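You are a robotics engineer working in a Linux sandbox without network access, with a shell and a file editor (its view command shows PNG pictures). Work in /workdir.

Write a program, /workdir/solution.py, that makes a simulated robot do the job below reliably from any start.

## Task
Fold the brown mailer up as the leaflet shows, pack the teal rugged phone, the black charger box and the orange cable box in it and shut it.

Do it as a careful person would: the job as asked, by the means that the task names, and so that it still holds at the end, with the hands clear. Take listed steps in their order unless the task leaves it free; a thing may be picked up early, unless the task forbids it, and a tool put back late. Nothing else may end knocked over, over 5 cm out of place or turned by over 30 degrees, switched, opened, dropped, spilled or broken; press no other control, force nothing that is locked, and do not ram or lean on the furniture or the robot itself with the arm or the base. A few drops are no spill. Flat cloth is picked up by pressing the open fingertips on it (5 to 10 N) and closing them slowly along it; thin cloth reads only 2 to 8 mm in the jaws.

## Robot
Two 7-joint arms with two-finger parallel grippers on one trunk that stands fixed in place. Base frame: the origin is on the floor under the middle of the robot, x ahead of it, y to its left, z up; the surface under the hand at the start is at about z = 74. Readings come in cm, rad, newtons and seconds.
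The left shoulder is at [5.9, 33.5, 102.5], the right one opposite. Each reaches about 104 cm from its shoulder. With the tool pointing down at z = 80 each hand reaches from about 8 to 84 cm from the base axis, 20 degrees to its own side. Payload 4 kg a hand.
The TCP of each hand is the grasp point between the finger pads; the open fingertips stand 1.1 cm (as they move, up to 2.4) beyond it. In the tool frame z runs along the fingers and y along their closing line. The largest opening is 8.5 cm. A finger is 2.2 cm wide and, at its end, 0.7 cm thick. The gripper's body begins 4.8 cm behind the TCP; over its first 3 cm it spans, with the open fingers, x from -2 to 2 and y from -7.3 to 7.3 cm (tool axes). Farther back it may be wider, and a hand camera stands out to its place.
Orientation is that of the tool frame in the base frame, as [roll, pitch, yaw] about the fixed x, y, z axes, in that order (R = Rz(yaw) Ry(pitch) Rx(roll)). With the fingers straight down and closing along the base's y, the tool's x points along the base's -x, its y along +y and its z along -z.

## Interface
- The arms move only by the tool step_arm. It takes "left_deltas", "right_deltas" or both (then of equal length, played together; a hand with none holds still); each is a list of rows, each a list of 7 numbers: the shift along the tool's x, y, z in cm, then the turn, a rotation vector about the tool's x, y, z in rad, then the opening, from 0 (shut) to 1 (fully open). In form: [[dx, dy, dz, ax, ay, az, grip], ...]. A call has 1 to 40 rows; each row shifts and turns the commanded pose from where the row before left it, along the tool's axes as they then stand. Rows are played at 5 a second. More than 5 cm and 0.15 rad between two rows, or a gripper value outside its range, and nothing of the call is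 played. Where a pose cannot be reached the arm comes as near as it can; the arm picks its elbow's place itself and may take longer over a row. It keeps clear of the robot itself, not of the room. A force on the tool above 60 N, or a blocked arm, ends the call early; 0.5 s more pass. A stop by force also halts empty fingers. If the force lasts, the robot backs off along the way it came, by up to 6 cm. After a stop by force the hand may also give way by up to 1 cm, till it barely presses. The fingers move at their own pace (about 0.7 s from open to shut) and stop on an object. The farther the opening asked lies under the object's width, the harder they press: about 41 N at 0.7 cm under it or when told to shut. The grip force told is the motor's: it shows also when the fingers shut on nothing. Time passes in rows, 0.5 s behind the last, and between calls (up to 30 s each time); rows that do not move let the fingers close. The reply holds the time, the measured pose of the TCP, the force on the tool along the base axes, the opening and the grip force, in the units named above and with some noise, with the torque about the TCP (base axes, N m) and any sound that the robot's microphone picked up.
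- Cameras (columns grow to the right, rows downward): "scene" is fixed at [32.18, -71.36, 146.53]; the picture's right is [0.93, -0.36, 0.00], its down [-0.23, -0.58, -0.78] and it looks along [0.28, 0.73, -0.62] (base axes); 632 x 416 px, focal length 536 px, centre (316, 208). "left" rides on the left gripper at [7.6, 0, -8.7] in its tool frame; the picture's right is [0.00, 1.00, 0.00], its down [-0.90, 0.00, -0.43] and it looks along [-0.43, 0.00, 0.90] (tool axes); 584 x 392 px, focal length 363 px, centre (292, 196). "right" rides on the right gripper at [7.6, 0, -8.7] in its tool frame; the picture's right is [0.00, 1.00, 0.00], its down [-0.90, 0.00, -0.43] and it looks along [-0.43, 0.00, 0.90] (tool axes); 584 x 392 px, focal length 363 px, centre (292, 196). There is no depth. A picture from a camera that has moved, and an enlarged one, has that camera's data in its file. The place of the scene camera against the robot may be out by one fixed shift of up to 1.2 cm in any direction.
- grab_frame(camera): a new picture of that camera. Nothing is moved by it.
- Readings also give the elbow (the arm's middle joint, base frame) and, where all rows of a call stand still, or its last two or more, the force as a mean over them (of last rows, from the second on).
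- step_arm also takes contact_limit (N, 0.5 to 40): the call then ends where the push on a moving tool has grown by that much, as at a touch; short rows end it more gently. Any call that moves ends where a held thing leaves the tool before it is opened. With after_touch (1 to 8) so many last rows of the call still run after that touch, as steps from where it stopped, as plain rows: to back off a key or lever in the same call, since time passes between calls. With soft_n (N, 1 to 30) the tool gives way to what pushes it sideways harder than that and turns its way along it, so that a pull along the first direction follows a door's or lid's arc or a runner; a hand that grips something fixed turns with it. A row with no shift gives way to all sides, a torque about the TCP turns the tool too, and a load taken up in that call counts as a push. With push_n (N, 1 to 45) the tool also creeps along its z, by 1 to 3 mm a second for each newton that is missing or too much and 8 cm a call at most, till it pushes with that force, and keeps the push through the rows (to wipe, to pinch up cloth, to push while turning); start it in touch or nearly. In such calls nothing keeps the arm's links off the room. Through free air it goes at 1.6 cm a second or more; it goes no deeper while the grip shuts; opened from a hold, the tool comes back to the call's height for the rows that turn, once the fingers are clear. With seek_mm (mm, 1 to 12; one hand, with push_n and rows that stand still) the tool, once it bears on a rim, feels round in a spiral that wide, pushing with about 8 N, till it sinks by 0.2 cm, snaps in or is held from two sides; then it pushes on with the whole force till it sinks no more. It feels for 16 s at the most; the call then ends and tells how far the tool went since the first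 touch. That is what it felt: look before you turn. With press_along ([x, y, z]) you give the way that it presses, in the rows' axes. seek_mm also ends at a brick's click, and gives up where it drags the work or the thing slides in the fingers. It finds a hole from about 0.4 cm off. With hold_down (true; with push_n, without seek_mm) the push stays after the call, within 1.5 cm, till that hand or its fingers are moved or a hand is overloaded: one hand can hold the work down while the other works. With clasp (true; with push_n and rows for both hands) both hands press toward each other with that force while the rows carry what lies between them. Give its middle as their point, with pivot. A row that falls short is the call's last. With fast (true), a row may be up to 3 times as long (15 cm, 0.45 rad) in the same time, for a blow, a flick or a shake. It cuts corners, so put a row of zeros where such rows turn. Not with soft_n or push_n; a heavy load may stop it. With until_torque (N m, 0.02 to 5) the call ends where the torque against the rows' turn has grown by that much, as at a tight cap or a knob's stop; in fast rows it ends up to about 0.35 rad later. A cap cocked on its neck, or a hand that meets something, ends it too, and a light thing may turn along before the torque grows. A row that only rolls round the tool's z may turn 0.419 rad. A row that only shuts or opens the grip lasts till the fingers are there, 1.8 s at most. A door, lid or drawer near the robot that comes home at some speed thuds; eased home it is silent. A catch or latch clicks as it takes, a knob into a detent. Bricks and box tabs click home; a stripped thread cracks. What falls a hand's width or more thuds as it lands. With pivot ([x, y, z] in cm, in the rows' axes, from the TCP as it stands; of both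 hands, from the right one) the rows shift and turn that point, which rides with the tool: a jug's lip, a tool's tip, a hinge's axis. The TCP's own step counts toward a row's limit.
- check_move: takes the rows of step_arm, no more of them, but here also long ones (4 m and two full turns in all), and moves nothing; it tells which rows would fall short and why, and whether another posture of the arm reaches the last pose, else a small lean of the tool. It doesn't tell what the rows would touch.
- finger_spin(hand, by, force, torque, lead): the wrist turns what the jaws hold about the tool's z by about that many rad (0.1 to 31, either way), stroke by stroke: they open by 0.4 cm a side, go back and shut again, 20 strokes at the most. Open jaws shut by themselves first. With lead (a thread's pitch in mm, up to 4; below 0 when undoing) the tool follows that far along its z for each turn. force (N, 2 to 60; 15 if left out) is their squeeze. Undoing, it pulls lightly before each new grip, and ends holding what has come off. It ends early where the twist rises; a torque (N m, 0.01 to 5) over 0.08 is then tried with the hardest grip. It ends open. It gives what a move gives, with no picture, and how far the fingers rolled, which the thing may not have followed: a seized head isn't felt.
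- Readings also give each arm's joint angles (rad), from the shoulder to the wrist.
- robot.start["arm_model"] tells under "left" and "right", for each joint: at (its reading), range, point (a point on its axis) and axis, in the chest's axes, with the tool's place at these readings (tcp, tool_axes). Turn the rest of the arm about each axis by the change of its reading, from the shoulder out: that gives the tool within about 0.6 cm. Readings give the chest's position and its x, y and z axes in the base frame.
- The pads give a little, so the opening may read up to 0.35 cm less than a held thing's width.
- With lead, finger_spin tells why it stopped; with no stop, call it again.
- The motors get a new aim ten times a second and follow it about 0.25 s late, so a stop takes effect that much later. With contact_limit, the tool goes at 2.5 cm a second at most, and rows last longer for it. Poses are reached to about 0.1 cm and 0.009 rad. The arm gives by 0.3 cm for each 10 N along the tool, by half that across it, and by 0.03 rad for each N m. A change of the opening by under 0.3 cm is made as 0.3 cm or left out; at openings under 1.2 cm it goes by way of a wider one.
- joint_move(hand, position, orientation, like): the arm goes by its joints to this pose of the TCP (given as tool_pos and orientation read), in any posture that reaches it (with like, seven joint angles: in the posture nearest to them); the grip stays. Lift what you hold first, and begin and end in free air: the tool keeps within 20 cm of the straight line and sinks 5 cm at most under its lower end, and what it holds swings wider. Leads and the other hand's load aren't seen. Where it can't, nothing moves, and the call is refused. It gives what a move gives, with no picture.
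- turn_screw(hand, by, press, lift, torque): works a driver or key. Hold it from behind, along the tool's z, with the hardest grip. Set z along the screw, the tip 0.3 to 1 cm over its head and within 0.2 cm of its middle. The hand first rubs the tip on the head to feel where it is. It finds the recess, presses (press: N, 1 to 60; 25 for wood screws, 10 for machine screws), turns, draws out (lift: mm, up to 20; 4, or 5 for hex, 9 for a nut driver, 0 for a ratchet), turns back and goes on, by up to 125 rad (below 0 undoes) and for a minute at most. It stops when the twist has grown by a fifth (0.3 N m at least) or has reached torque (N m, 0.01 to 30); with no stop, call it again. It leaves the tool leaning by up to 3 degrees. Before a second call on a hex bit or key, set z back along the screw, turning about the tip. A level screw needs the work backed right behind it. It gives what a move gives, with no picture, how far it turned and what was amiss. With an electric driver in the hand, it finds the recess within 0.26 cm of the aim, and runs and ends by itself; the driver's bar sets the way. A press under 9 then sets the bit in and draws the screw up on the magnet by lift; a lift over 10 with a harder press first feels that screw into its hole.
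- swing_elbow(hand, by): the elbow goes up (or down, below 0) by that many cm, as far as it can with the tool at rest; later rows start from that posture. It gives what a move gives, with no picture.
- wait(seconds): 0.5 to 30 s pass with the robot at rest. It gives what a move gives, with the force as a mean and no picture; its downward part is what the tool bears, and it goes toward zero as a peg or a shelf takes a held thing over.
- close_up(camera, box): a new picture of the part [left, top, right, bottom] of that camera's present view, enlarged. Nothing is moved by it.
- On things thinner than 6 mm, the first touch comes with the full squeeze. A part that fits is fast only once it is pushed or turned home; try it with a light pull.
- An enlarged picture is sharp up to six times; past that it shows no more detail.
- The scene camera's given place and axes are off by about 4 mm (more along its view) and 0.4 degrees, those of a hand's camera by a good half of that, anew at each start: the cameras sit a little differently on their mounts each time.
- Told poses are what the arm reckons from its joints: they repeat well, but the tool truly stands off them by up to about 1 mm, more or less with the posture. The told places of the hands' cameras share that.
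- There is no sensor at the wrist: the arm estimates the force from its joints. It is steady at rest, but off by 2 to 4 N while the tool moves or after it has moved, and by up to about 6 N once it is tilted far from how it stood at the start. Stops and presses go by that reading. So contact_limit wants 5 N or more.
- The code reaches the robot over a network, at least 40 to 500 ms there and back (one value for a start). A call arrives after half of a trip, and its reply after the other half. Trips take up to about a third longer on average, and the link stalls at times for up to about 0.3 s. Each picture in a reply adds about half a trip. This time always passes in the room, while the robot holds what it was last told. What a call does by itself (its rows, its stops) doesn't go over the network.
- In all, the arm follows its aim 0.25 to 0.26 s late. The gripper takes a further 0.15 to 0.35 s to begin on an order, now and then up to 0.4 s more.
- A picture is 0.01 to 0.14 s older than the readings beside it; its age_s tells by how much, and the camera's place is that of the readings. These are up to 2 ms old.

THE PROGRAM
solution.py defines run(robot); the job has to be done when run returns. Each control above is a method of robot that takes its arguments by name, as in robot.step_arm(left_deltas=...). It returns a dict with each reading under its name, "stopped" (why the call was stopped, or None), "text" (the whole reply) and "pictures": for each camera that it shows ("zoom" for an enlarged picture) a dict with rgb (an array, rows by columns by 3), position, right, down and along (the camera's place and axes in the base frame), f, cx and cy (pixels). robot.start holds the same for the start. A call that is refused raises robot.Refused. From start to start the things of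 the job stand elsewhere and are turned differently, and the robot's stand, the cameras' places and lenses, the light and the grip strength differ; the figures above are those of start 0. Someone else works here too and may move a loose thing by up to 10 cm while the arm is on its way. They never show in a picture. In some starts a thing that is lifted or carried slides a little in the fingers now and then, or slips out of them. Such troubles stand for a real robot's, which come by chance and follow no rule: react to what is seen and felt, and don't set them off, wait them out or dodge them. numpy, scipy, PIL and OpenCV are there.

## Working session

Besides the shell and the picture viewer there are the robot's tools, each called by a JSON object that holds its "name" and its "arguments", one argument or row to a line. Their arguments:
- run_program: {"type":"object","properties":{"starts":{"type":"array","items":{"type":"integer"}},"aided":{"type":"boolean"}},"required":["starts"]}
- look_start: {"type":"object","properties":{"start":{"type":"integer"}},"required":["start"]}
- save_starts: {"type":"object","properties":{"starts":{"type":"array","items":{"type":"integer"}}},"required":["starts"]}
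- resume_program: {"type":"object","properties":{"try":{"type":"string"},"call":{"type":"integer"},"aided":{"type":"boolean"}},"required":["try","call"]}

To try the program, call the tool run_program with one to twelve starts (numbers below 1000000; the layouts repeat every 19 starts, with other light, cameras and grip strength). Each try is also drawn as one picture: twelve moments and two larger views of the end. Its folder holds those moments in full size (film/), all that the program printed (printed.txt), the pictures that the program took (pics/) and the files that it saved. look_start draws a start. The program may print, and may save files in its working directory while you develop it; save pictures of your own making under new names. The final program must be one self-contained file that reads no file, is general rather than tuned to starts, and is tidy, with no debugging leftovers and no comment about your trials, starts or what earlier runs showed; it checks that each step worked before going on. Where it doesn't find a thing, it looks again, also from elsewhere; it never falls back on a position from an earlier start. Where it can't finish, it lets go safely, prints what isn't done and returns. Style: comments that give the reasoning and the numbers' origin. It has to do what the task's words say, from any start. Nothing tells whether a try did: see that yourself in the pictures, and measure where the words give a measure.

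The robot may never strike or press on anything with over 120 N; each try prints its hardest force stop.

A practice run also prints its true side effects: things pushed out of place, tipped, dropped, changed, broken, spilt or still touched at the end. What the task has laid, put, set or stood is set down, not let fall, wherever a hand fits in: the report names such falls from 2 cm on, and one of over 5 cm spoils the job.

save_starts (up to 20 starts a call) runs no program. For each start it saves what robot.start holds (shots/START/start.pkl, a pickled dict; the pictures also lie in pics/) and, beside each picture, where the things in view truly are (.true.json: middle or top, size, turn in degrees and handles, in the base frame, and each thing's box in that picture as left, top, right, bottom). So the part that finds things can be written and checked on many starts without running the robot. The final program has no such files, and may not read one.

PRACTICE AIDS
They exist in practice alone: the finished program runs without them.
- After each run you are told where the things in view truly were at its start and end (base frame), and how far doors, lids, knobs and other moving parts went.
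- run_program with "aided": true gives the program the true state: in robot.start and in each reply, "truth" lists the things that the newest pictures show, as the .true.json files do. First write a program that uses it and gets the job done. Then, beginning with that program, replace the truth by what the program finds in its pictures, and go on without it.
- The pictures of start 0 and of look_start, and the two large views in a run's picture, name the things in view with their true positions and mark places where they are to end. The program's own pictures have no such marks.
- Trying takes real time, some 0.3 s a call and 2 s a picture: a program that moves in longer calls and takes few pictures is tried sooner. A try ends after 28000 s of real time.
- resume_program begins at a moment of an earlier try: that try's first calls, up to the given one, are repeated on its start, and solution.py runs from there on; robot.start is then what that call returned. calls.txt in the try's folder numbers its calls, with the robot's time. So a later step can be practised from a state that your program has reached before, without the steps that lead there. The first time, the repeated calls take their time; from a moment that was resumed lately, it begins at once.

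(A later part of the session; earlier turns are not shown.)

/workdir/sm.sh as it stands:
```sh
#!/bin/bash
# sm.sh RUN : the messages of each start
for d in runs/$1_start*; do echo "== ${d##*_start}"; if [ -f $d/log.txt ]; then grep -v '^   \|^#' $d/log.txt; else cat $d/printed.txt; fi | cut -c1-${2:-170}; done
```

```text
truly, at the start (base frame, cm): brown mailer middle [40.3, 2.3, 74.1], turned -84.0 degrees; teal rugged phone middle [67.1, 31.1, 74.8], turned 102.0 degrees; brown mailer inside top [40.7, 2.4, 74.3], turned -84.0 degrees; black charger box middle [60.1, -19.8, 75.3], turned 26.0 degrees; orange cable box middle [55.7, -29.5, 74.9], turned -41.0 degrees; brown mailer right inner wall middle [42.4, -17.5, 74.1], turned to 0.0 degrees (shut 90.0, open 0.0); brown mailer right wall top middle [42.0, -14.1, 74.1], turned to 0.0 degrees (shut 90.0, open 0.0); brown mailer right back ear middle [50.4, -8.8, 74.1], turned to -0.0 degrees (shut 90.0, open 0.0); brown mailer right outer wall middle [41.7, -10.6, 74.1], turned to -0.0 degrees (shut 90.0, open 0.0); brown mailer left back ear middle [48.0, 15.3, 74.1], turned to 0.0 degrees (shut 90.0, open 0.0); brown mailer left lid wing middle [57.1, 15.1, 74.1], turned to 0.0 degrees (shut 90.0, open 0.0); brown mailer right lid wing middle [59.4, -6.8, 74.1], turned to 0.0 degrees (shut 90.0, open 0.0); brown mailer left wall top middle [38.7, 18.7, 74.1], turned to 0.0 degrees (shut 90.0, open 0.0); brown mailer left inner wall middle [38.3, 22.1, 74.1], turned to 0.0 degrees (shut 90.0, open 0.0); brown mailer left outer wall middle [39.0, 15.3, 74.1], turned to -0.0 degrees (shut 90.0, open 0.0); brown mailer right front ear middle [32.7, -10.6, 74.1], turned to -0.0 degrees (shut 90.0, open 0.0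)
truly, at the end (base frame, cm): brown mailer right wall top middle [48.4, -7.1, 80.4], turned to 92.4 degrees (shut 90.0, open 0.0); brown mailer left wall top middle [46.9, 11.9, 80.4], turned to 92.6 degrees (shut 90.0, open 0.0); brown mailer right outer wall middle [48.4, -7.4, 77.3], turned to 89.6 degrees (shut 90.0, open 0.0); brown mailer left outer wall middle [46.9, 12.2, 77.3], turned to 89.6 degrees (shut 90.0, open 0.0); brown mailer right lid wing middle [48.4, -6.3, 77.9], turned to 89.0 degrees (shut 90.0, open 0.0); brown mailer right inner wall middle [48.4, -6.7, 77.3], turned to 86.9 degrees (shut 90.0, open 0.0); brown mailer left lid wing middle [47.0, 11.1, 77.9], turned to 89.0 degrees (shut 90.0, open 0.0); brown mailer left inner wall middle [46.9, 11.5, 77.3], turned to 86.8 degrees (shut 90.0, open 0.0); blue narrow plug middle [48.2, 50.3, 74.4], turned -90.0 degrees; blue usb cable middle [40.1, 52.5, 74.2]; blue wide plug middle [48.2, 54.7, 74.4], turned -90.0 degrees; black cased phone middle [67.6, 52.5, 79.7], turned -90.0 degrees; brown mailer lid middle [47.7, 2.4, 80.2], turned to 91.5 degrees (shut 90.0, open 0.0); powerbank middle [52.0, -57.0, 75.5], turned -90.0 degrees; powerbank lid middle [41.0, -55.0, 75.2], turned -87.0 degrees; brown mailer front wall middle [41.7, 1.9, 77.3], turned to 89.3 degrees (shut 90.0, open 0.0)
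truly, parts that move: brown mailer right inner wall turns from 90 (shut) to 0 (open) degrees: 0 at the start, 0 to 100.6 on the way, 86.9 at the end; brown mailer right wall top turns from 90 (shut) to 0 (open) degrees: 0 at the start, -0.2 to 98.6 on the way, 92.4 at the end; brown mailer right back ear turns from 90 (shut) to 0 (open) degrees: -0 at the start, -30.7 to 153.4 on the way, 89.5 at the end; brown mailer right outer wall turns from 90 (shut) to 0 (open) degrees: -0 at the start, -0.1 to 90.4 on the way, 89.6 at the end; brown mailer left back ear turns from 90 (shut) to 0 (open) degrees: 0 at the start, -27.8 to 157.4 on the way, 89.5 at the end; brown mailer left lid wing turns from 90 (shut) to 0 (open) degrees: 0 at the start, -0.2 to 152.3 on the way, 89 at the end; brown mailer right lid wing turns from 90 (shut) to 0 (open) degrees: 0 at the start, 0 to 153.4 on the way, 89 at the end; brown mailer left wall top turns from 90 (shut) to 0 (open) degrees: 0 at the start, -0.2 to 98.5 on the way, 92.6 at the end

start 769: the program ran to its end; ended at 812 s after 339 calls; force stops 0; side effects: none; picture: runs/060_start769/film.png
truly, at the start (base frame, cm): brown mailer middle [47.4, -10.9, 74.1], turned -92.0 degrees; teal rugged phone middle [56.3, 19.6, 74.8], turned 109.0 degrees; brown mailer inside top [47.8, -10.9, 74.3], turned -92.0 degrees; black charger box middle [47.7, -40.0, 75.3], turned -133.0 degrees; orange cable box middle [65.4, -34.6, 74.9], turned -19.0 degrees; brown mailer left wall top middle [47.8, 5.6, 74.1], turned to -0.0 degrees (shut 90.0, open 0.0); brown mailer left inner wall middle [47.9, 9.0, 74.1], turned to 0.0 degrees (shut 90.0, open 0.0); brown mailer left outer wall middle [47.7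, 2.1, 74.1], turned to -0.0 degrees (shut 90.0, open 0.0); brown mailer left front ear middle [38.8, 1.5, 74.1], turned to -0.0 degrees (shut 90.0, open 0.0); brown mailer left back ear middle [56.6, 1.0, 74.1], turned to 0.0 degrees (shut 90.0, open 0.0); brown mailer front wall middle [38.4, -10.7, 74.1], turned to 0.0 degrees (shut 90.0, open 0.0); brown mailer back wall middle [56.5, -11.1, 74.1], turned to -0.0 degrees (shut 90.0, open 0.0); brown mailer left lid wing middle [65.7, -0.3, 74.1], turned to 0.0 degrees (shut 90.0, open 0.0); brown mailer right inner wall middle [46.9, -30.8, 74.1], turned to 0.0 degrees (shut 90.0, open 0.0); brown mailer right wall top middle [47.0, -27.4, 74.1], turned to 0.0 degrees (shut 90.0, open 0.0); brown mailer right outer wall middle [47.1, -23.9, 74.1], turned to -0.0 degrees (shut 90.0, open 0.0)
truly, at the end (base frame, cm): brown mailer right wall top middle [48.8, -19.8, 80.4], turned to 92.4 degrees (shut 90.0, open 0.0); brown mailer left wall top middle [49.1, -0.8, 80.4], turned to 91.9 degrees (shut 90.0, open 0.0); blue narrow plug middle [48.2, 35.3, 74.4], turned -90.0 degrees; brown mailer right outer wall middle [48.8, -20.1, 77.3], turned to 89.6 degrees (shut 90.0, open 0.0); brown mailer right lid wing middle [48.9, -19.0, 77.9], turned to 89.7 degrees (shut 90.0, open 0.0); brown mailer left outer wall middle [49.1, -0.4, 77.3], turned to 89.6 degrees (shut 90.0, open 0.0); brown mailer right inner wall middle [48.8, -19.4, 77.3], turned to 86.9 degrees (shut 90.0, open 0.0); brown mailer left lid wing middle [49.2, -1.6, 77.9], turned to 90.4 degrees (shut 90.0, open 0.0); brown mailer left inner wall middle [49.1, -1.2, 77.3], turned to 87.4 degrees (shut 90.0, open 0.0); blue wide plug middle [48.2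, 39.7, 74.4], turned -90.0 degrees; blue usb cable middle [40.1, 37.5, 74.2]; black cased phone middle [67.6, 37.5, 79.7], turned -90.0 degrees; brown mailer lid middle [49.0, -10.3, 80.2], turned to 91.5 degrees (shut 90.0, open 0.0); yellow narrow plug middle [48.2, 45.1, 74.4], turned -90.0 degrees; brown mailer back wall middle [54.8, -10.4, 77.3], turned to 90.8 degrees (shut 90.0, open 0.0); brown mailer front wall middle [43.0, -10.2, 77.3], turned to 89.4 degrees (shut 90.0, open 0.0)
truly, parts that move: brown mailer left wall top turns from 90 (shut) to 0 (open) degrees: -0 at the start, -0 to 98.3 on the way, 91.9 at the end; brown mailer left inner wall turns from 90 (shut) to 0 (open) degrees: 0 at the start, 0 to 109.2 on the way, 87.4 at the end; brown mailer left outer wall turns from 90 (shut) to 0 (open) degrees: -0 at the start, -0.1 to 90.4 on the way, 89.6 at the end; brown mailer left front ear turns from 90 (shut) to 0 (open) degrees: -0 at the start, -27.9 to 159.7 on the way, 89.5 at the end; brown mailer left back ear turns from 90 (shut) to 0 (open) degrees: 0 at the start, -28.3 to 157.4 on the way, 89.5 at the end; brown mailer front wall turns from 90 (shut) to 0 (open) degrees: 0 at the start, 0 to 147.1 on the way, 89.4 at the end; brown mailer back wall turns from 90 (shut) to 0 (open) degrees: -0 at the start, -0 to 147.6 on the way, 90.8 at the end; brown mailer left lid wing turns from 90 (shut) to 0 (open) degrees: 0 at the start, 0 to 156.4 on the way, 90.4 at the end
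packing the orange cable box: the orange cable box is not seen where it was

start 770: the program ran to its end; ended at 852 s after 364 calls; force stops 0; side effects: none; picture: runs/060_start770/film.png
truly, at the start (base frame, cm): brown mailer middle [52.5, 14.4, 74.1], turned 150.0 degrees; teal rugged phone middle [65.9, 36.0, 74.8], turned 46.0 degrees; brown mailer inside top [52.3, 14.1, 74.3], turned 150.0 degrees; black charger box middle [69.8, -16.0, 75.3], turned -175.0 degrees; orange cable box middle [43.6, -23.2, 74.9], turned -140.0 degrees; brown mailer right front ear middle [46.5, 28.2, 74.1], turned to -0.0 degrees (shut 90.0, open 0.0); brown mailer right outer wall middle [41.3, 20.9, 74.1], turned to -0.0 degrees (shut 90.0, open 0.0); brown mailer tuck flap middle [39.3, -8.5, 74.1], turned to -0.0 degrees (shut 90.0, open 0.0); brown mailer right wall top middle [38.3, 22.6, 74.1], turned to 0.0 degrees (shut 90.0, open 0.0); brown mailer front wall middle [57.1, 22.2, 74.1], turned to 0.0 degrees (shut 90.0, open 0.0); brown mailer right inner wall middle [35.3, 24.4, 74.1], turned to 0.0 degrees (shut 90.0, open 0.0); brown mailer left lid wing middle [53.1, -6.7, 74.1], turned to 0.0 degrees (shut 90.0, open 0.0); brown mailer lid middle [43.6, -1.1, 74.1], turned to -0.0 degrees (shut 90.0, open 0.0); brown mailer right back ear middle [37.6, 12.7, 74.1], turned to -0.0 degrees (shut 90.0, open 0.0); brown mailer back wall middle [48.0, 6.5, 74.1], turned to -0.0 degrees (shut 90.0, open 0.0); brown mailer left back ear middle [58.6, 0.6, 74.1], turned to 0.0 degrees (shut 90.0, open 0.0)
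truly, at the end (base frame, cm): brown mailer left wall top middle [48.2, 17.4, 80.4], turned to 92.4 degrees (shut 90.0, open 0.0); brown mailer right wall top middle [47.6, -1.6, 80.4], turned to 91.9 degrees (shut 90.0, open 0.0); blue narrow plug middle [48.2, 50.3, 74.4], turned -90.0 degrees; brown mailer left outer wall middle [48.2, 17.7, 77.3], turned to 89.6 degrees (shut 90.0, open 0.0); brown mailer right outer wall middle [47.6, -2.0, 77.3], turned to 89.6 degrees (shut 90.0, open 0.0); blue wide plug middle [48.2, 54.7, 74.4], turned -90.0 degrees; brown mailer left lid wing middle [48.2, 16.6, 77.9], turned to 89.5 degrees (shut 90.0, open 0.0); brown mailer right lid wing middle [47.7, -0.8, 77.9], turned to 89.8 degrees (shut 90.0, open 0.0); blue usb cable middle [40.1, 52.5, 74.2]; brown mailer right inner wall middle [47.6, -1.3, 77.3], turned to 87.4 degrees (shut 90.0, open 0.0); brown mailer left inner wall middle [48.1, 17.0, 77.3], turned to 86.9 degrees (shut 90.0, open 0.0); black cased phone middle [67.6, 52.5, 79.7], turned -90.0 degrees; yellow narrow plug middle [48.2, 60.1, 74.4], turned -90.0 degrees; brown mailer lid middle [47.9, 7.9, 80.2], turned to 91.5 degrees (shut 90.0, open 0.0); yellow usb cable middle [40.1, 62.3, 74.2]; white cased phone middle [67.6, 61.5, 79.7], turned -90.0 degrees
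truly, parts that move: brown mailer right front ear turns from 90 (shut) to 0 (open) degrees: -0 at the start, -27.9 to 160.5 on the way, 89.5 at the end; brown mailer right outer wall turns from 90 (shut) to 0 (open) degrees: -0 at the start, -0.1 to 90.4 on the way, 89.6 at the end; brown mailer tuck flap turns from 90 (shut) to 0 (open) degrees: -0 at the start, -1.2 to 105.6 on the way, 88.1 at the end; brown mailer right wall top turns from 90 (shut) to 0 (open) degrees: 0 at the start, -0.1 to 98.7 on the way, 91.9 at the end; brown mailer front wall turns from 90 (shut) to 0 (open) degrees: 0 at the start, -0.4 to 146.8 on the way, 89.3 at the end; brown mailer right inner wall turns from 90 (shut) to 0 (open) degrees: 0 at the start, 0 to 109.5 on the way, 87.4 at the end; brown mailer left lid wing turns from 90 (shut) to 0 (open) degrees: 0 at the start, -1.3 to 155.1 on the way, 89.5 at the end; brown mailer lid turns from 90 (shut) to 0 (open) degrees: -0 at the start, -5.4 to 91.5 on the way, 91.5 at the end

start 771: the program ran to its end; ended at 719 s after 365 calls; force stops 0; side effects: none; picture: runs/060_start771/film.png
truly, at the start (base frame, cm): brown mailer middle [42.1, -6.5, 74.1], turned -112.0 degrees; teal rugged phone middle [58.3, 23.7, 74.8], turned -68.0 degrees; brown mailer inside top [42.5, -6.6, 74.3], turned -112.0 degrees; black charger box middle [45.4, -41.9, 75.3], turned 58.0 degrees; orange cable box middle [58.8, -32.8, 74.9], turned 110.0 degrees; brown mailer left wall top middle [48.4, 8.8, 74.1], turned to -0.0 degrees (shut 90.0, open 0.0); brown mailer left outer wall middle [47.1, 5.6, 74.1], turned to -0.0 degrees (shut 90.0, open 0.0); brown mailer left inner wall middle [49.7, 12.0, 74.1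], turned to 0.0 degrees (shut 90.0, open 0.0); brown mailer left front ear middle [38.5, 8.1, 74.1], turned to -0.0 degrees (shut 90.0, open 0.0); brown mailer right lid wing middle [54.6, -23.5, 74.1], turned to 0.0 degrees (shut 90.0, open 0.0); brown mailer right back ear middle [45.8, -21.1, 74.1], turned to -0.0 degrees (shut 90.0, open 0.0); brown mailer left back ear middle [55.0, 1.4, 74.1], turned to 0.0 degrees (shut 90.0, open 0.0); brown mailer front wall middle [33.8, -3.1, 74.1], turned to 0.0 degrees (shut 90.0, open 0.0); brown mailer right inner wall middle [34.6, -24.9, 74.1], turned to 0.0 degrees (shut 90.0, open 0.0); brown mailer right wall top middle [35.9, -21.7, 74.1], turned to 0.0 degrees (shut 90.0, open 0.0); brown mailer back wall middle [50.5, -9.9, 74.1], turned to -0.0 degrees (shut 90.0, open 0.0)
truly, at the end (base frame, cm): brown mailer left wall top middle [50.6, 4.9, 80.4], turned to 91.9 degrees (shut 90.0, open 0.0); brown mailer right wall top middle [50.3, -14.1, 80.4], turned to 92.7 degrees (shut 90.0, open 0.0); black cased phone middle [62.6, 42.5, 79.7], turned -90.0 degrees; brown mailer left outer wall middle [50.6, 5.3, 77.3], turned to 89.6 degrees (shut 90.0, open 0.0); blue narrow plug middle [43.2, 40.3, 74.4], turned -90.0 degrees; brown mailer right outer wall middle [50.2, -14.4, 77.3], turned to 89.6 degrees (shut 90.0, open 0.0); brown mailer left lid wing middle [50.7, 4.1, 77.9], turned to 89.0 degrees (shut 90.0, open 0.0); brown mailer right lid wing middle [50.4, -13.3, 77.9], turned to 89.1 degrees (shut 90.0, open 0.0); brown mailer left inner wall middle [50.6, 4.5, 77.3], turned to 87.5 degrees (shut 90.0, open 0.0); brown mailer right inner wall middle [50.3, -13.7, 77.3], turned to 86.7 degrees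 (shut 90.0, open 0.0); blue wide plug middle [43.2, 44.7, 74.4], turned -90.0 degrees; blue usb cable middle [35.1, 42.5, 74.2]; white cased phone middle [62.6, 51.5, 79.7], turned -90.0 degrees; brown mailer lid middle [50.5, -4.6, 80.2], turned to 91.5 degrees (shut 90.0, open 0.0); yellow narrow plug middle [43.2, 50.1, 74.4], turned -90.0 degrees; brown mailer front wall middle [44.5, -4.5, 77.3], turned to 89.3 degrees (shut 90.0, open 0.0)
truly, parts that move: brown mailer left wall top turns from 90 (shut) to 0 (open) degrees: -0 at the start, -0.1 to 98.6 on the way, 91.9 at the end; brown mailer left outer wall turns from 90 (shut) to 0 (open) degrees: -0 at the start, -0.1 to 90.4 on the way, 89.6 at the end; brown mailer left inner wall turns from 90 (shut) to 0 (open) degrees: 0 at the start, 0 to 109 on the way, 87.5 at the end; brown mailer left front ear turns from 90 (shut) to 0 (open) degrees: -0 at the start, -29.2 to 160.2 on the way, 89.5 at the end; brown mailer right lid wing turns from 90 (shut) to 0 (open) degrees: 0 at the start, 0 to 155.3 on the way, 89.1 at the end; brown mailer right back ear turns from 90 (shut) to 0 (open) degrees: -0 at the start, -30.8 to 156.9 on the way, 89.5 at the end; brown mailer left back ear turns from 90 (shut) to 0 (open) degrees: 0 at the start, -30.1 to 157.6 on the way, 89.5 at the end; brown mailer front wall turns from 90 (shut) to 0 (open) degrees: 0 at the start, 0 to 147.4 on the way, 89.3 at the end
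```

```bash
cd /workdir; cat ends.py; python3 ends.py 060; ./sm.sh 060
```

```text
"""ends.py RUN : for each start, the open packed box (hand camera picture before the wings) and the end"""
import sys,glob,json,re
import numpy as np
from PIL import Image,ImageDraw
run=sys.argv[1]; ds=sorted(glob.glob(f'runs/{run}_start*'),key=lambda d:int(d.split('start')[1]))
W=Image.new('RGB',(1500,250*((len(ds)+2)//3)))
for i,d in enumerate(ds):
    zs=sorted(glob.glob(d+'/pics/*_zoom.png'),key=lambda f:int(f.split('/')[-1].split('_')[0]))
    for j,z in enumerate((zs[-5],zs[-1])):
        n=int(z.split('/')[-1].split('_')[0])
        c=[f for k in (1,2) for f in glob.glob(f'{d}/pics/{n-k:03d}_*.png') if 'zoom' not in f]
        im=Image.open(c[0] if c else z).convert('RGB'); w,h=im.size
        im=im.crop((w//2-150,0,w//2+150,300)).resize((250,250)).rotate(180)
        ImageDraw.Draw(im).text((4,4),d.split('start')[1],fill='yellow'); W.paste(im,(500*(i%3)+250*j,250*(i//3)))
W.save('/tmp/m.png')
== 760
== 761
== 762
== 763
== 764
== 765
packing the orange cable box: the orange cable box slipped out
== 766
== 767
== 768
== 769
packing the orange cable box: the orange cable box is not seen where it was
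== 770
== 771
```

View /tmp/m.png

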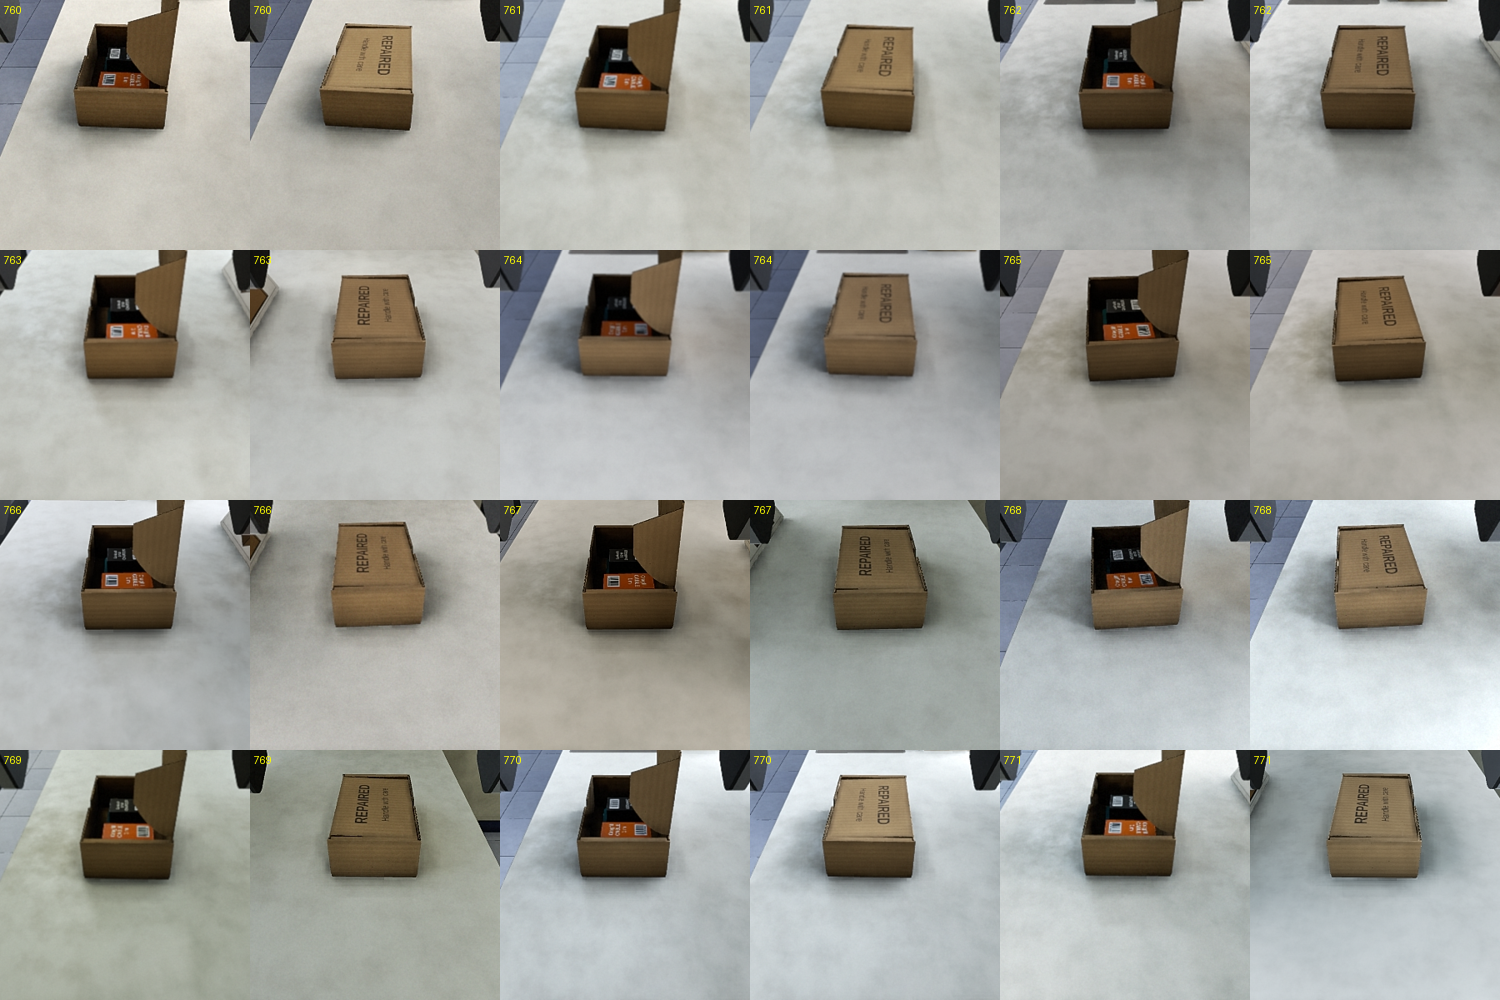

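```bash
cd /workdir && cmp solution.py dev/solution_clean_v1.py && echo same && wc -l solution.py && cat sm.sh && ls runs 2>/dev/null | tail -5; ls
```

```text
same
1515 solution.py
#!/bin/bash
# sm.sh RUN : the messages of each start
for d in runs/$1_start*; do echo "== ${d##*_start}"; if [ -f $d/log.txt ]; then grep -v '^   \|^#' $d/log.txt; else cat $d/printed.txt; fi | cut -c1-${2:-170}; done
060_start767
060_start768
060_start769
060_start770
060_start771
__pycache__
dev
dry.py
ed.py
ends.py
hov.py
layouts.pkl
lg.sh
log.jsonl
mk.sh
mont.py
mvf.sh
off.py
ortho.py
pics
res.py
runs
shotlib.py
shots
sm.sh
solution.py
src
start0
tv.py
```

{"name": "run_program", "arguments": {
  "starts": [772,773,774,775,776,777,778,779,780,781,782,783]
}}

```text
start 772: the program ran to its end; ended at 794 s after 381 calls; force stops 0; side effects: none; picture: runs/061_start772/film.png
truly, at the start (base frame, cm): brown mailer middle [60.1, -0.2, 74.1], turned 133.0 degrees; teal rugged phone middle [57.9, 33.8, 74.8], turned -49.0 degrees; brown mailer inside top [59.8, -0.5, 74.3], turned 133.0 degrees; black charger box middle [40.7, -30.0, 75.3], turned 83.0 degrees; orange cable box middle [65.6, -31.0, 74.9], turned -25.0 degrees; brown mailer right inner wall middle [46.4, 14.3, 74.1], turned to 0.0 degrees (shut 90.0, open 0.0); brown mailer right wall top middle [48.8, 11.8, 74.1], turned to 0.0 degrees (shut 90.0, open 0.0); brown mailer right front ear middle [58.3, 14.7, 74.1], turned to -0.0 degrees (shut 90.0, open 0.0); brown mailer right outer wall middle [51.2, 9.2, 74.1], turned to -0.0 degrees (shut 90.0, open 0.0); brown mailer right back ear middle [45.3, 2.5, 74.1], turned to 0.0 degrees (shut 90.0, open 0.0); brown mailer left lid wing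 middle [54.5, -20.6, 74.1], turned to 0.0 degrees (shut 90.0, open 0.0); brown mailer lid middle [47.0, -12.5, 74.1], turned to -0.0 degrees (shut 90.0, open 0.0); brown mailer tuck flap middle [40.8, -18.4, 74.1], turned to -0.0 degrees (shut 90.0, open 0.0); blue narrow plug middle [48.2, 45.3, 74.4], turned -90.0 degrees; brown mailer front wall middle [66.6, 5.9, 74.1], turned to 0.0 degrees (shut 90.0, open 0.0); brown mailer left back ear middle [61.9, -15.2, 74.1], turned to 0.0 degrees (shut 90.0, open 0.0)
truly, at the end (base frame, cm): brown mailer right wall top middle [49.1, -10.1, 80.4], turned to 92.1 degrees (shut 90.0, open 0.0); brown mailer left wall top middle [47.6, 8.9, 80.4], turned to 91.8 degrees (shut 90.0, open 0.0); blue narrow plug middle [48.2, 45.3, 74.4], turned -90.0 degrees; brown mailer right outer wall middle [49.2, -10.4, 77.3], turned to 89.6 degrees (shut 90.0, open 0.0); brown mailer left outer wall middle [47.6, 9.2, 77.3], turned to 89.6 degrees (shut 90.0, open 0.0); brown mailer right lid wing middle [49.2, -9.3, 77.9], turned to 89.0 degrees (shut 90.0, open 0.0); brown mailer right inner wall middle [49.1, -9.7, 77.3], turned to 87.2 degrees (shut 90.0, open 0.0); brown mailer left lid wing middle [47.8, 8.1, 77.9], turned to 89.0 degrees (shut 90.0, open 0.0); brown mailer left inner wall middle [47.6, 8.5, 77.3], turned to 87.5 degrees (shut 90.0, open 0.0); blue usb cable middle [40.1, 47.5, 74.2]; blue wide plug middle [48.2, 49.7, 74.4], turned -90.0 degrees; black cased phone middle [67.6, 47.5, 79.7], turned -90.0 degrees; brown mailer lid middle [48.4, -0.6, 80.2], turned to 91.5 degrees (shut 90.0, open 0.0); yellow narrow plug middle [48.2, 55.1, 74.4], turned -90.0 degrees; brown mailer front wall middle [42.4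, -1.1, 77.3], turned to 89.3 degrees (shut 90.0, open 0.0); brown mailer tuck flap middle [42.8, -1.0, 77.2], turned to 88.1 degrees (shut 90.0, open 0.0)
truly, parts that move: brown mailer right inner wall turns from 90 (shut) to 0 (open) degrees: 0 at the start, 0 to 110 on the way, 87.2 at the end; brown mailer right wall top turns from 90 (shut) to 0 (open) degrees: 0 at the start, -0.5 to 98.5 on the way, 92.1 at the end; brown mailer right front ear turns from 90 (shut) to 0 (open) degrees: -0 at the start, -27.9 to 164.1 on the way, 89.5 at the end; brown mailer right outer wall turns from 90 (shut) to 0 (open) degrees: -0 at the start, -0.1 to 90.4 on the way, 89.6 at the end; brown mailer right back ear turns from 90 (shut) to 0 (open) degrees: 0 at the start, -29 to 154.5 on the way, 89.5 at the end; brown mailer left lid wing turns from 90 (shut) to 0 (open) degrees: 0 at the start, -0.6 to 153.3 on the way, 89 at the end; brown mailer lid turns from 90 (shut) to 0 (open) degrees: -0 at the start, -4.8 to 91.5 on the way, 91.5 at the end; brown mailer tuck flap turns from 90 (shut) to 0 (open) degrees: -0 at the start, -2.5 to 109.7 on the way, 88.1 at the end

start 773: the program ran to its end; ended at 733 s after 364 calls; force stops 0; side effects: none; picture: runs/061_start773/film.png
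truly, at the start (base frame, cm): brown mailer middle [36.8, 3.5, 74.1], turned -59.0 degrees; teal rugged phone middle [50.9, 36.1, 74.8], turned -143.0 degrees; brown mailer inside top [37.2, 3.7, 74.3], turned -59.0 degrees; black charger box middle [36.8, -23.7, 75.3], turned -104.0 degrees; orange cable box middle [47.7, -25.7, 74.9], turned -38.0 degrees; brown mailer right inner wall middle [47.0, -13.7, 74.1], turned to 0.0 degrees (shut 90.0, open 0.0); brown mailer right wall top middle [45.2, -10.7, 74.1], turned to 0.0 degrees (shut 90.0, open 0.0); brown mailer right outer wall middle [43.5, -7.7, 74.1], turned to -0.0 degrees (shut 90.0, open 0.0); brown mailer right front ear middle [35.3, -11.5, 74.1], turned to -0.0 degrees (shut 90.0, open 0.0); brown mailer right back ear middle [50.7, -2.4, 74.1], turned to -0.0 degrees (shut 90.0, open 0.0); brown mailer left lid wing middle [46.7, 22.2, 74.1], turned to 0.0 degrees (shut 90.0, open 0.0); mailer leaflet middle [78.0, -8.1, 87.3], turned -91.0 degrees; brown mailer left back ear middle [38.4, 18.5, 74.1], turned to 0.0 degrees (shut 90.0, open 0.0); brown mailer lid middle [52.3, 12.6, 74.1], turned to -0.0 degrees (shut 90.0, open 0.0); brown mailer tuck flap middle [59.6, 17.0, 74.1], turned to -0.0 degrees (shut 90.0, open 0.0); brown mailer right lid wing middle [58.0, 3.2, 74.1], turned to 0.0 degrees (shut 90.0, open 0.0)
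truly, at the end (base frame, cm): brown mailer right wall top middle [47.4, -4.4, 80.4], turned to 91.6 degrees (shut 90.0, open 0.0); brown mailer left wall top middle [47.3, 14.7, 80.4], turned to 92.6 degrees (shut 90.0, open 0.0); black cased phone middle [57.6, 52.5, 79.7], turned -90.0 degrees; brown mailer right outer wall middle [47.4, -4.7, 77.3], turned to 89.6 degrees (shut 90.0, open 0.0); brown mailer left outer wall middle [47.3, 15.0, 77.3], turned to 89.6 degrees (shut 90.0, open 0.0); brown mailer right lid wing middle [47.5, -3.6, 77.9], turned to 89.2 degrees (shut 90.0, open 0.0); brown mailer right inner wall middle [47.4, -4.0, 77.3], turned to 87.7 degrees (shut 90.0, open 0.0); brown mailer left lid wing middle [47.4, 13.9, 77.9], turned to 89.0 degrees (shut 90.0, open 0.0); blue narrow plug middle [38.2, 50.3, 74.4], turned -90.0 degrees; brown mailer left inner wall middle [47.3, 14.3, 77.3], turned to 86.8 degrees (shut 90.0, open 0.0); blue wide plug middle [38.2, 54.7, 74.4], turned -90.0 degrees; white cased phone middle [57.6, 61.5, 79.7], turned -90.0 degrees; blue usb cable middle [30.1, 52.5, 74.2]; brown mailer lid middle [47.4, 5.1, 80.2], turned to 91.5 degrees (shut 90.0, open 0.0); yellow narrow plug middle [38.2, 60.1, 74.4], turned -90.0 degrees; brown mailer front wall middle [41.4, 5.1, 77.3], turned to 89.3 degrees (shut 90.0, open 0.0)
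truly, parts that move: brown mailer right inner wall turns from 90 (shut) to 0 (open) degrees: 0 at the start, 0 to 109.1 on the way, 87.7 at the end; brown mailer right wall top turns from 90 (shut) to 0 (open) degrees: 0 at the start, -0.2 to 98.8 on the way, 91.6 at the end; brown mailer right outer wall turns from 90 (shut) to 0 (open) degrees: -0 at the start, -0.1 to 90.4 on the way, 89.6 at the end; brown mailer right front ear turns from 90 (shut) to 0 (open) degrees: -0 at the start, -30.6 to 159.8 on the way, 89.5 at the end; brown mailer right back ear turns from 90 (shut) to 0 (open) degrees: -0 at the start, -31.1 to 158.3 on the way, 89.5 at the end; brown mailer left lid wing turns from 90 (shut) to 0 (open) degrees: 0 at the start, -0.2 to 153.3 on the way, 89 at the end; brown mailer left back ear turns from 90 (shut) to 0 (open) degrees: 0 at the start, -27.4 to 156.6 on the way, 89.5 at the end; brown mailer lid turns from 90 (shut) to 0 (open) degrees: -0 at the start, -3.2 to 91.5 on the way, 91.5 at the end

start 774: the program ran to its end; ended at 755 s after 385 calls; force stops 0; side effects: none; picture: runs/061_start774/film.png
truly, at the start (base frame, cm): brown mailer middle [48.8, -16.0, 74.1], turned -87.0 degrees; teal rugged phone middle [63.7, 30.4, 74.8], turned -93.0 degrees; brown mailer inside top [49.2, -15.9, 74.3], turned -87.0 degrees; black charger box middle [36.1, -42.6, 75.3], turned 18.0 degrees; orange cable box middle [62.0, -43.0, 74.9], turned 86.0 degrees; brown mailer right inner wall middle [49.9, -35.8, 74.1], turned to 0.0 degrees (shut 90.0, open 0.0); brown mailer right wall top middle [49.7, -32.4, 74.1], turned to 0.0 degrees (shut 90.0, open 0.0); brown mailer right outer wall middle [49.5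, -28.9, 74.1], turned to -0.0 degrees (shut 90.0, open 0.0); brown mailer left front ear middle [39.2, -4.4, 74.1], turned to -0.0 degrees (shut 90.0, open 0.0); brown mailer left inner wall middle [47.7, 3.9, 74.1], turned to 0.0 degrees (shut 90.0, open 0.0); brown mailer left wall top middle [47.9, 0.5, 74.1], turned to -0.0 degrees (shut 90.0, open 0.0); brown mailer right back ear middle [58.4, -27.5, 74.1], turned to 0.0 degrees (shut 90.0, open 0.0); brown mailer left outer wall middle [48.1, -3.0, 74.1], turned to -0.0 degrees (shut 90.0, open 0.0); brown mailer right front ear middle [40.6, -28.6, 74.1], turned to -0.0 degrees (shut 90.0, open 0.0); powerbank middle [52.0, -67.0, 75.5], turned -90.0 degrees; brown mailer right lid wing middle [67.4, -25.9, 74.1], turned to 0.0 degrees (shut 90.0, open 0.0)
truly, at the end (base frame, cm): brown mailer left wall top middle [48.8, 7.1, 80.4], turned to 91.8 degrees (shut 90.0, open 0.0); brown mailer right wall top middle [47.8, -11.9, 80.4], turned to 91.7 degrees (shut 90.0, open 0.0); blue narrow plug middle [48.2, 40.3, 74.4], turned -90.0 degrees; brown mailer left outer wall middle [48.9, 7.4, 77.3], turned to 89.6 degrees (shut 90.0, open 0.0); brown mailer right outer wall middle [47.8, -12.3, 77.3], turned to 89.6 degrees (shut 90.0, open 0.0); brown mailer left lid wing middle [48.9, 6.3, 77.9], turned to 89.0 degrees (shut 90.0, open 0.0); brown mailer right lid wing middle [47.9, -11.1, 77.9], turned to 89.1 degrees (shut 90.0, open 0.0); blue wide plug middle [48.2, 44.7, 74.4], turned -90.0 degrees; brown mailer left inner wall middle [48.8, 6.7, 77.3], turned to 87.6 degrees (shut 90.0, open 0.0); brown mailer right inner wall middle [47.8, -11.5, 77.3], turned to 87.6 degrees (shut 90.0, open 0.0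); blue usb cable middle [40.1, 42.5, 74.2]; black cased phone middle [67.6, 42.5, 79.7], turned -90.0 degrees; yellow narrow plug middle [48.2, 50.1, 74.4], turned -90.0 degrees; brown mailer lid middle [48.4, -2.4, 80.2], turned to 91.5 degrees (shut 90.0, open 0.0); yellow usb cable middle [40.1, 52.3, 74.2]; white cased phone middle [67.6, 51.5, 79.7], turned -90.0 degrees
truly, parts that move: brown mailer right inner wall turns from 90 (shut) to 0 (open) degrees: 0 at the start, 0 to 110.3 on the way, 87.6 at the end; brown mailer right wall top turns from 90 (shut) to 0 (open) degrees: 0 at the start, -0.3 to 98.7 on the way, 91.7 at the end; brown mailer right outer wall turns from 90 (shut) to 0 (open) degrees: -0 at the start, -0.1 to 90.4 on the way, 89.6 at the end; brown mailer left front ear turns from 90 (shut) to 0 (open) degrees: -0 at the start, -26 to 160.4 on the way, 89.5 at the end; brown mailer left inner wall turns from 90 (shut) to 0 (open) degrees: 0 at the start, -0.2 to 109.1 on the way, 87.6 at the end; brown mailer left wall top turns from 90 (shut) to 0 (open) degrees: -0 at the start, -0.1 to 98 on the way, 91.8 at the end; brown mailer right back ear turns from 90 (shut) to 0 (open) degrees: 0 at the start, -24.4 to 155.8 on the way, 89.5 at the end; brown mailer left outer wall turns from 90 (shut) to 0 (open) degrees: -0 at the start, -0 to 90.4 on the way, 89.6 at the end
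packing the black charger box: the black charger box is not seen where it was
packing the orange cable box: the orange cable box slipped out

start 775: the program ran to its end; ended at 725 s after 348 calls; force stops 0; side effects: none; picture: runs/061_start775/film.png
truly, at the start (base frame, cm): brown mailer middle [50.4, -9.8, 74.1], turned -80.0 degrees; teal rugged phone middle [71.5, 22.2, 74.8], turned 55.0 degrees; brown mailer inside top [50.8, -9.7, 74.3], turned -80.0 degrees; black charger box middle [63.6, -29.6, 75.3], turned 8.0 degrees; orange cable box middle [41.5, -34.6, 74.9], turned 26.0 degrees; brown mailer right inner wall middle [53.7, -29.4, 74.1], turned to 0.0 degrees (shut 90.0, open 0.0); brown mailer right wall top middle [53.1, -26.1, 74.1], turned to 0.0 degrees (shut 90.0, open 0.0); brown mailer left back ear middle [57.1, 3.6, 74.1], turned to 0.0 degrees (shut 90.0, open 0.0); brown mailer left wall top middle [47.6, 6.4, 74.1], turned to 0.0 degrees (shut 90.0, open 0.0); brown mailer left inner wall middle [47.1, 9.8, 74.1], turned to 0.0 degrees (shut 90.0, open 0.0); brown mailer left outer wall middle [48.2, 3.0, 74.1], turned to -0.0 degrees (shut 90.0, open 0.0); brown mailer right outer wall middle [52.5, -22.6, 74.1], turned to -0.0 degrees (shut 90.0, open 0.0); brown mailer right front ear middle [43.6, -23.2, 74.1], turned to -0.0 degrees (shut 90.0, open 0.0); brown mailer left lid wing middle [66.3, 4.1, 74.1], turned to 0.0 degrees (shut 90.0, open 0.0); brown mailer left front ear middle [39.6, 0.7, 74.1], turned to -0.0 degrees (shut 90.0, open 0.0); brown mailer right back ear middle [61.2, -20.3, 74.1], turned to -0.0 degrees (shut 90.0, open 0.0)
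truly, at the end (base frame, cm): blue narrow plug middle [53.2, 40.3, 74.4], turned -90.0 degrees; brown mailer right wall top middle [53.4, -10.7, 80.4], turned to 92.2 degrees (shut 90.0, open 0.0); brown mailer left wall top middle [54.7, 8.3, 80.4], turned to 91.0 degrees (shut 90.0, open 0.0); blue wide plug middle [53.2, 44.7, 74.4], turned -90.0 degrees; brown mailer right outer wall middle [53.4, -11.1, 77.3], turned to 89.6 degrees (shut 90.0, open 0.0); blue usb cable middle [45.1, 42.5, 74.2]; brown mailer right lid wing middle [53.6, -10.0, 77.9], turned to 89.0 degrees (shut 90.0, open 0.0); black cased phone middle [72.6, 42.5, 79.7], turned -90.0 degrees; brown mailer left outer wall middle [54.7, 8.6, 77.3], turned to 89.6 degrees (shut 90.0, open 0.0); brown mailer right inner wall middle [53.5, -10.4, 77.3], turned to 87.1 degrees (shut 90.0, open 0.0); brown mailer left lid wing middle [54.7, 7.5, 77.9], turned to 89.1 degrees (shut 90.0, open 0.0); brown mailer left inner wall middle [54.7, 7.9, 77.3], turned to 88.4 degrees (shut 90.0, open 0.0); yellow narrow plug middle [53.2, 50.1, 74.4], turned -90.0 degrees; white cased phone middle [72.6, 51.5, 79.7], turned -90.0 degrees; brown mailer lid middle [54.1, -1.2, 80.2], turned to 91.5 degrees (shut 90.0, open 0.0); yellow usb cable middle [45.1, 52.3, 74.2]
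truly, parts that move: brown mailer right inner wall turns from 90 (shut) to 0 (open) degrees: 0 at the start, 0 to 101.3 on the way, 87.1 at the end; brown mailer right wall top turns from 90 (shut) to 0 (open) degrees: 0 at the start, -0.2 to 98.7 on the way, 92.2 at the end; brown mailer left back ear turns from 90 (shut) to 0 (open) degrees: 0 at the start, -29 to 156.8 on the way, 89.5 at the end; brown mailer left wall top turns from 90 (shut) to 0 (open) degrees: 0 at the start, -0.1 to 98.6 on the way, 91 at the end; brown mailer left inner wall turns from 90 (shut) to 0 (open) degrees: 0 at the start, 0 to 109.5 on the way, 88.4 at the end; brown mailer left outer wall turns from 90 (shut) to 0 (open) degrees: -0 at the start, -0 to 90.4 on the way, 89.6 at the end; brown mailer right outer wall turns from 90 (shut) to 0 (open) degrees: -0 at the start, -0.1 to 90.4 on the way, 89.6 at the end; brown mailer right front ear turns from 90 (shut) to 0 (open) degrees: -0 at the start, -30.5 to 161.8 on the way, 89.5 at the end

start 776: the program ran to its end; ended at 687 s after 349 calls; force stops 0; side effects: none; picture: runs/061_start776/film.png
truly, at the start (base frame, cm): brown mailer middle [41.4, 8.6, 74.1], turned -98.0 degrees; teal rugged phone middle [56.1, 34.4, 74.8], turned -107.0 degrees; brown mailer inside top [41.8, 8.5, 74.3], turned -98.0 degrees; black charger box middle [65.7, -16.9, 75.3], turned -84.0 degrees; orange cable box middle [37.8, -25.9, 74.9], turned 179.0 degrees; brown mailer left back ear middle [51.9, 19.4, 74.1], turned to 0.0 degrees (shut 90.0, open 0.0); brown mailer left outer wall middle [43.1, 21.5, 74.1], turned to -0.0 degrees (shut 90.0, open 0.0); brown mailer left wall top middle [43.6,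 24.9, 74.1], turned to 0.0 degrees (shut 90.0, open 0.0); brown mailer left lid wing middle [60.7, 17.1, 74.1], turned to 0.0 degrees (shut 90.0, open 0.0); brown mailer left inner wall middle [44.0, 28.3, 74.1], turned to 0.0 degrees (shut 90.0, open 0.0); brown mailer right inner wall middle [38.8, -11.2, 74.1], turned to 0.0 degrees (shut 90.0, open 0.0); brown mailer back wall middle [50.4, 7.4, 74.1], turned to -0.0 degrees (shut 90.0, open 0.0); brown mailer right back ear middle [48.7, -4.6, 74.1], turned to -0.0 degrees (shut 90.0, open 0.0); brown mailer right wall top middle [39.2, -7.8, 74.1], turned to 0.0 degrees (shut 90.0, open 0.0); brown mailer right lid wing middle [57.8, -4.7, 74.1], turned to 0.0 degrees (shut 90.0, open 0.0); brown mailer lid middle [59.2, 6.2, 74.1], turned to -0.0 degrees (shut 90.0, open 0.0)
truly, at the end (base frame, cm): brown mailer left wall top middle [49.0, 14.6, 80.4], turned to 92.3 degrees (shut 90.0, open 0.0); brown mailer right wall top middle [49.2, -4.5, 80.5], turned to 89.9 degrees (shut 90.0, open 0.0); black cased phone middle [62.6, 52.5, 79.7], turned -90.0 degrees; blue narrow plug middle [43.2, 50.3, 74.4], turned -90.0 degrees; brown mailer left outer wall middle [49.0, 14.9, 77.3], turned to 89.6 degrees (shut 90.0, open 0.0); brown mailer right outer wall middle [49.2, -4.8, 77.3], turned to 89.6 degrees (shut 90.0, open 0.0); brown mailer left lid wing middle [49.1, 13.8, 77.9], turned to 89.0 degrees (shut 90.0, open 0.0); brown mailer right lid wing middle [49.3, -3.7, 77.9], turned to 89.2 degrees (shut 90.0, open 0.0); brown mailer right inner wall middle [49.2, -4.1, 77.4], turned to 89.5 degrees (shut 90.0, open 0.0); brown mailer left inner wall middle [49.0, 14.2, 77.3], turned to 87.0 degrees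 (shut 90.0, open 0.0); blue wide plug middle [43.2, 54.7, 74.4], turned -90.0 degrees; blue usb cable middle [35.1, 52.5, 74.2]; brown mailer lid middle [49.2, 5.1, 80.2], turned to 91.5 degrees (shut 90.0, open 0.0); white cased phone middle [62.6, 61.5, 79.7], turned -90.0 degrees; yellow narrow plug middle [43.2, 60.1, 74.4], turned -90.0 degrees; brown mailer back wall middle [55.0, 5.1, 77.3], turned to 90.8 degrees (shut 90.0, open 0.0)
truly, parts that move: brown mailer left back ear turns from 90 (shut) to 0 (open) degrees: 0 at the start, -26.3 to 157.1 on the way, 89.5 at the end; brown mailer left outer wall turns from 90 (shut) to 0 (open) degrees: -0 at the start, -0.1 to 90.4 on the way, 89.6 at the end; brown mailer left wall top turns from 90 (shut) to 0 (open) degrees: 0 at the start, -0.2 to 98.1 on the way, 92.3 at the end; brown mailer left lid wing turns from 90 (shut) to 0 (open) degrees: 0 at the start, -0.2 to 154.1 on the way, 89 at the end; brown mailer left inner wall turns from 90 (shut) to 0 (open) degrees: 0 at the start, -0.1 to 110.6 on the way, 87 at the end; brown mailer right inner wall turns from 90 (shut) to 0 (open) degrees: 0 at the start, 0 to 109.4 on the way, 89.5 at the end; brown mailer back wall turns from 90 (shut) to 0 (open) degrees: -0 at the start, -0 to 147.1 on the way, 90.8 at the end; brown mailer right back ear turns from 90 (shut) to 0 (open) degrees: -0 at the start, -28.6 to 156.1 on the way, 89.5 at the end

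start 777: the program ran to its end; ended at 727 s after 362 calls; force stops 0; side effects: none; picture: runs/061_start777/film.png
truly, at the start (base frame, cm): brown mailer middle [42.5, -5.8, 74.1], turned -86.0 degrees; teal rugged phone middle [55.8, 17.8, 74.8], turned 27.0 degrees; brown mailer inside top [42.9, -5.8, 74.3], turned -86.0 degrees; black charger box middle [63.3, -24.7, 75.3], turned 176.0 degrees; orange cable box middle [49.5, -37.5, 74.9], turned 95.0 degrees; brown mailer left outer wall middle [41.5, 7.2, 74.1], turned to -0.0 degrees (shut 90.0, open 0.0); brown mailer left back ear middle [50.5, 7.0, 74.1], turned to 0.0 degrees (shut 90.0, open 0.0); brown mailer left wall top middle [41.3, 10.6, 74.1], turned to -0.0 degrees (shut 90.0, open 0.0); brown mailer left inner wall middle [41.0, 14.1, 74.1], turned to 0.0 degrees (shut 90.0, open 0.0); brown mailer back wall middle [51.5, -5.1, 74.1], turned to -0.0 degrees (shut 90.0, open 0.0); brown mailer left front ear middle [32.7, 5.6, 74.1], turned to -0.0 degrees (shut 90.0, open 0.0); brown mailer left lid wing middle [59.6, 6.6, 74.1], turned to 0.0 degrees (shut 90.0, open 0.0); brown mailer right inner wall middle [44.0, -25.7, 74.1], turned to 0.0 degrees (shut 90.0, open 0.0); brown mailer right wall top middle [43.8, -22.2, 74.1], turned to 0.0 degrees (shut 90.0, open 0.0); brown mailer front wall middle [33.5, -6.5, 74.1], turned to 0.0 degrees (shut 90.0, open 0.0); brown mailer lid middle [60.4, -4.4, 74.1], turned to -0.0 degrees (shut 90.0, open 0.0)
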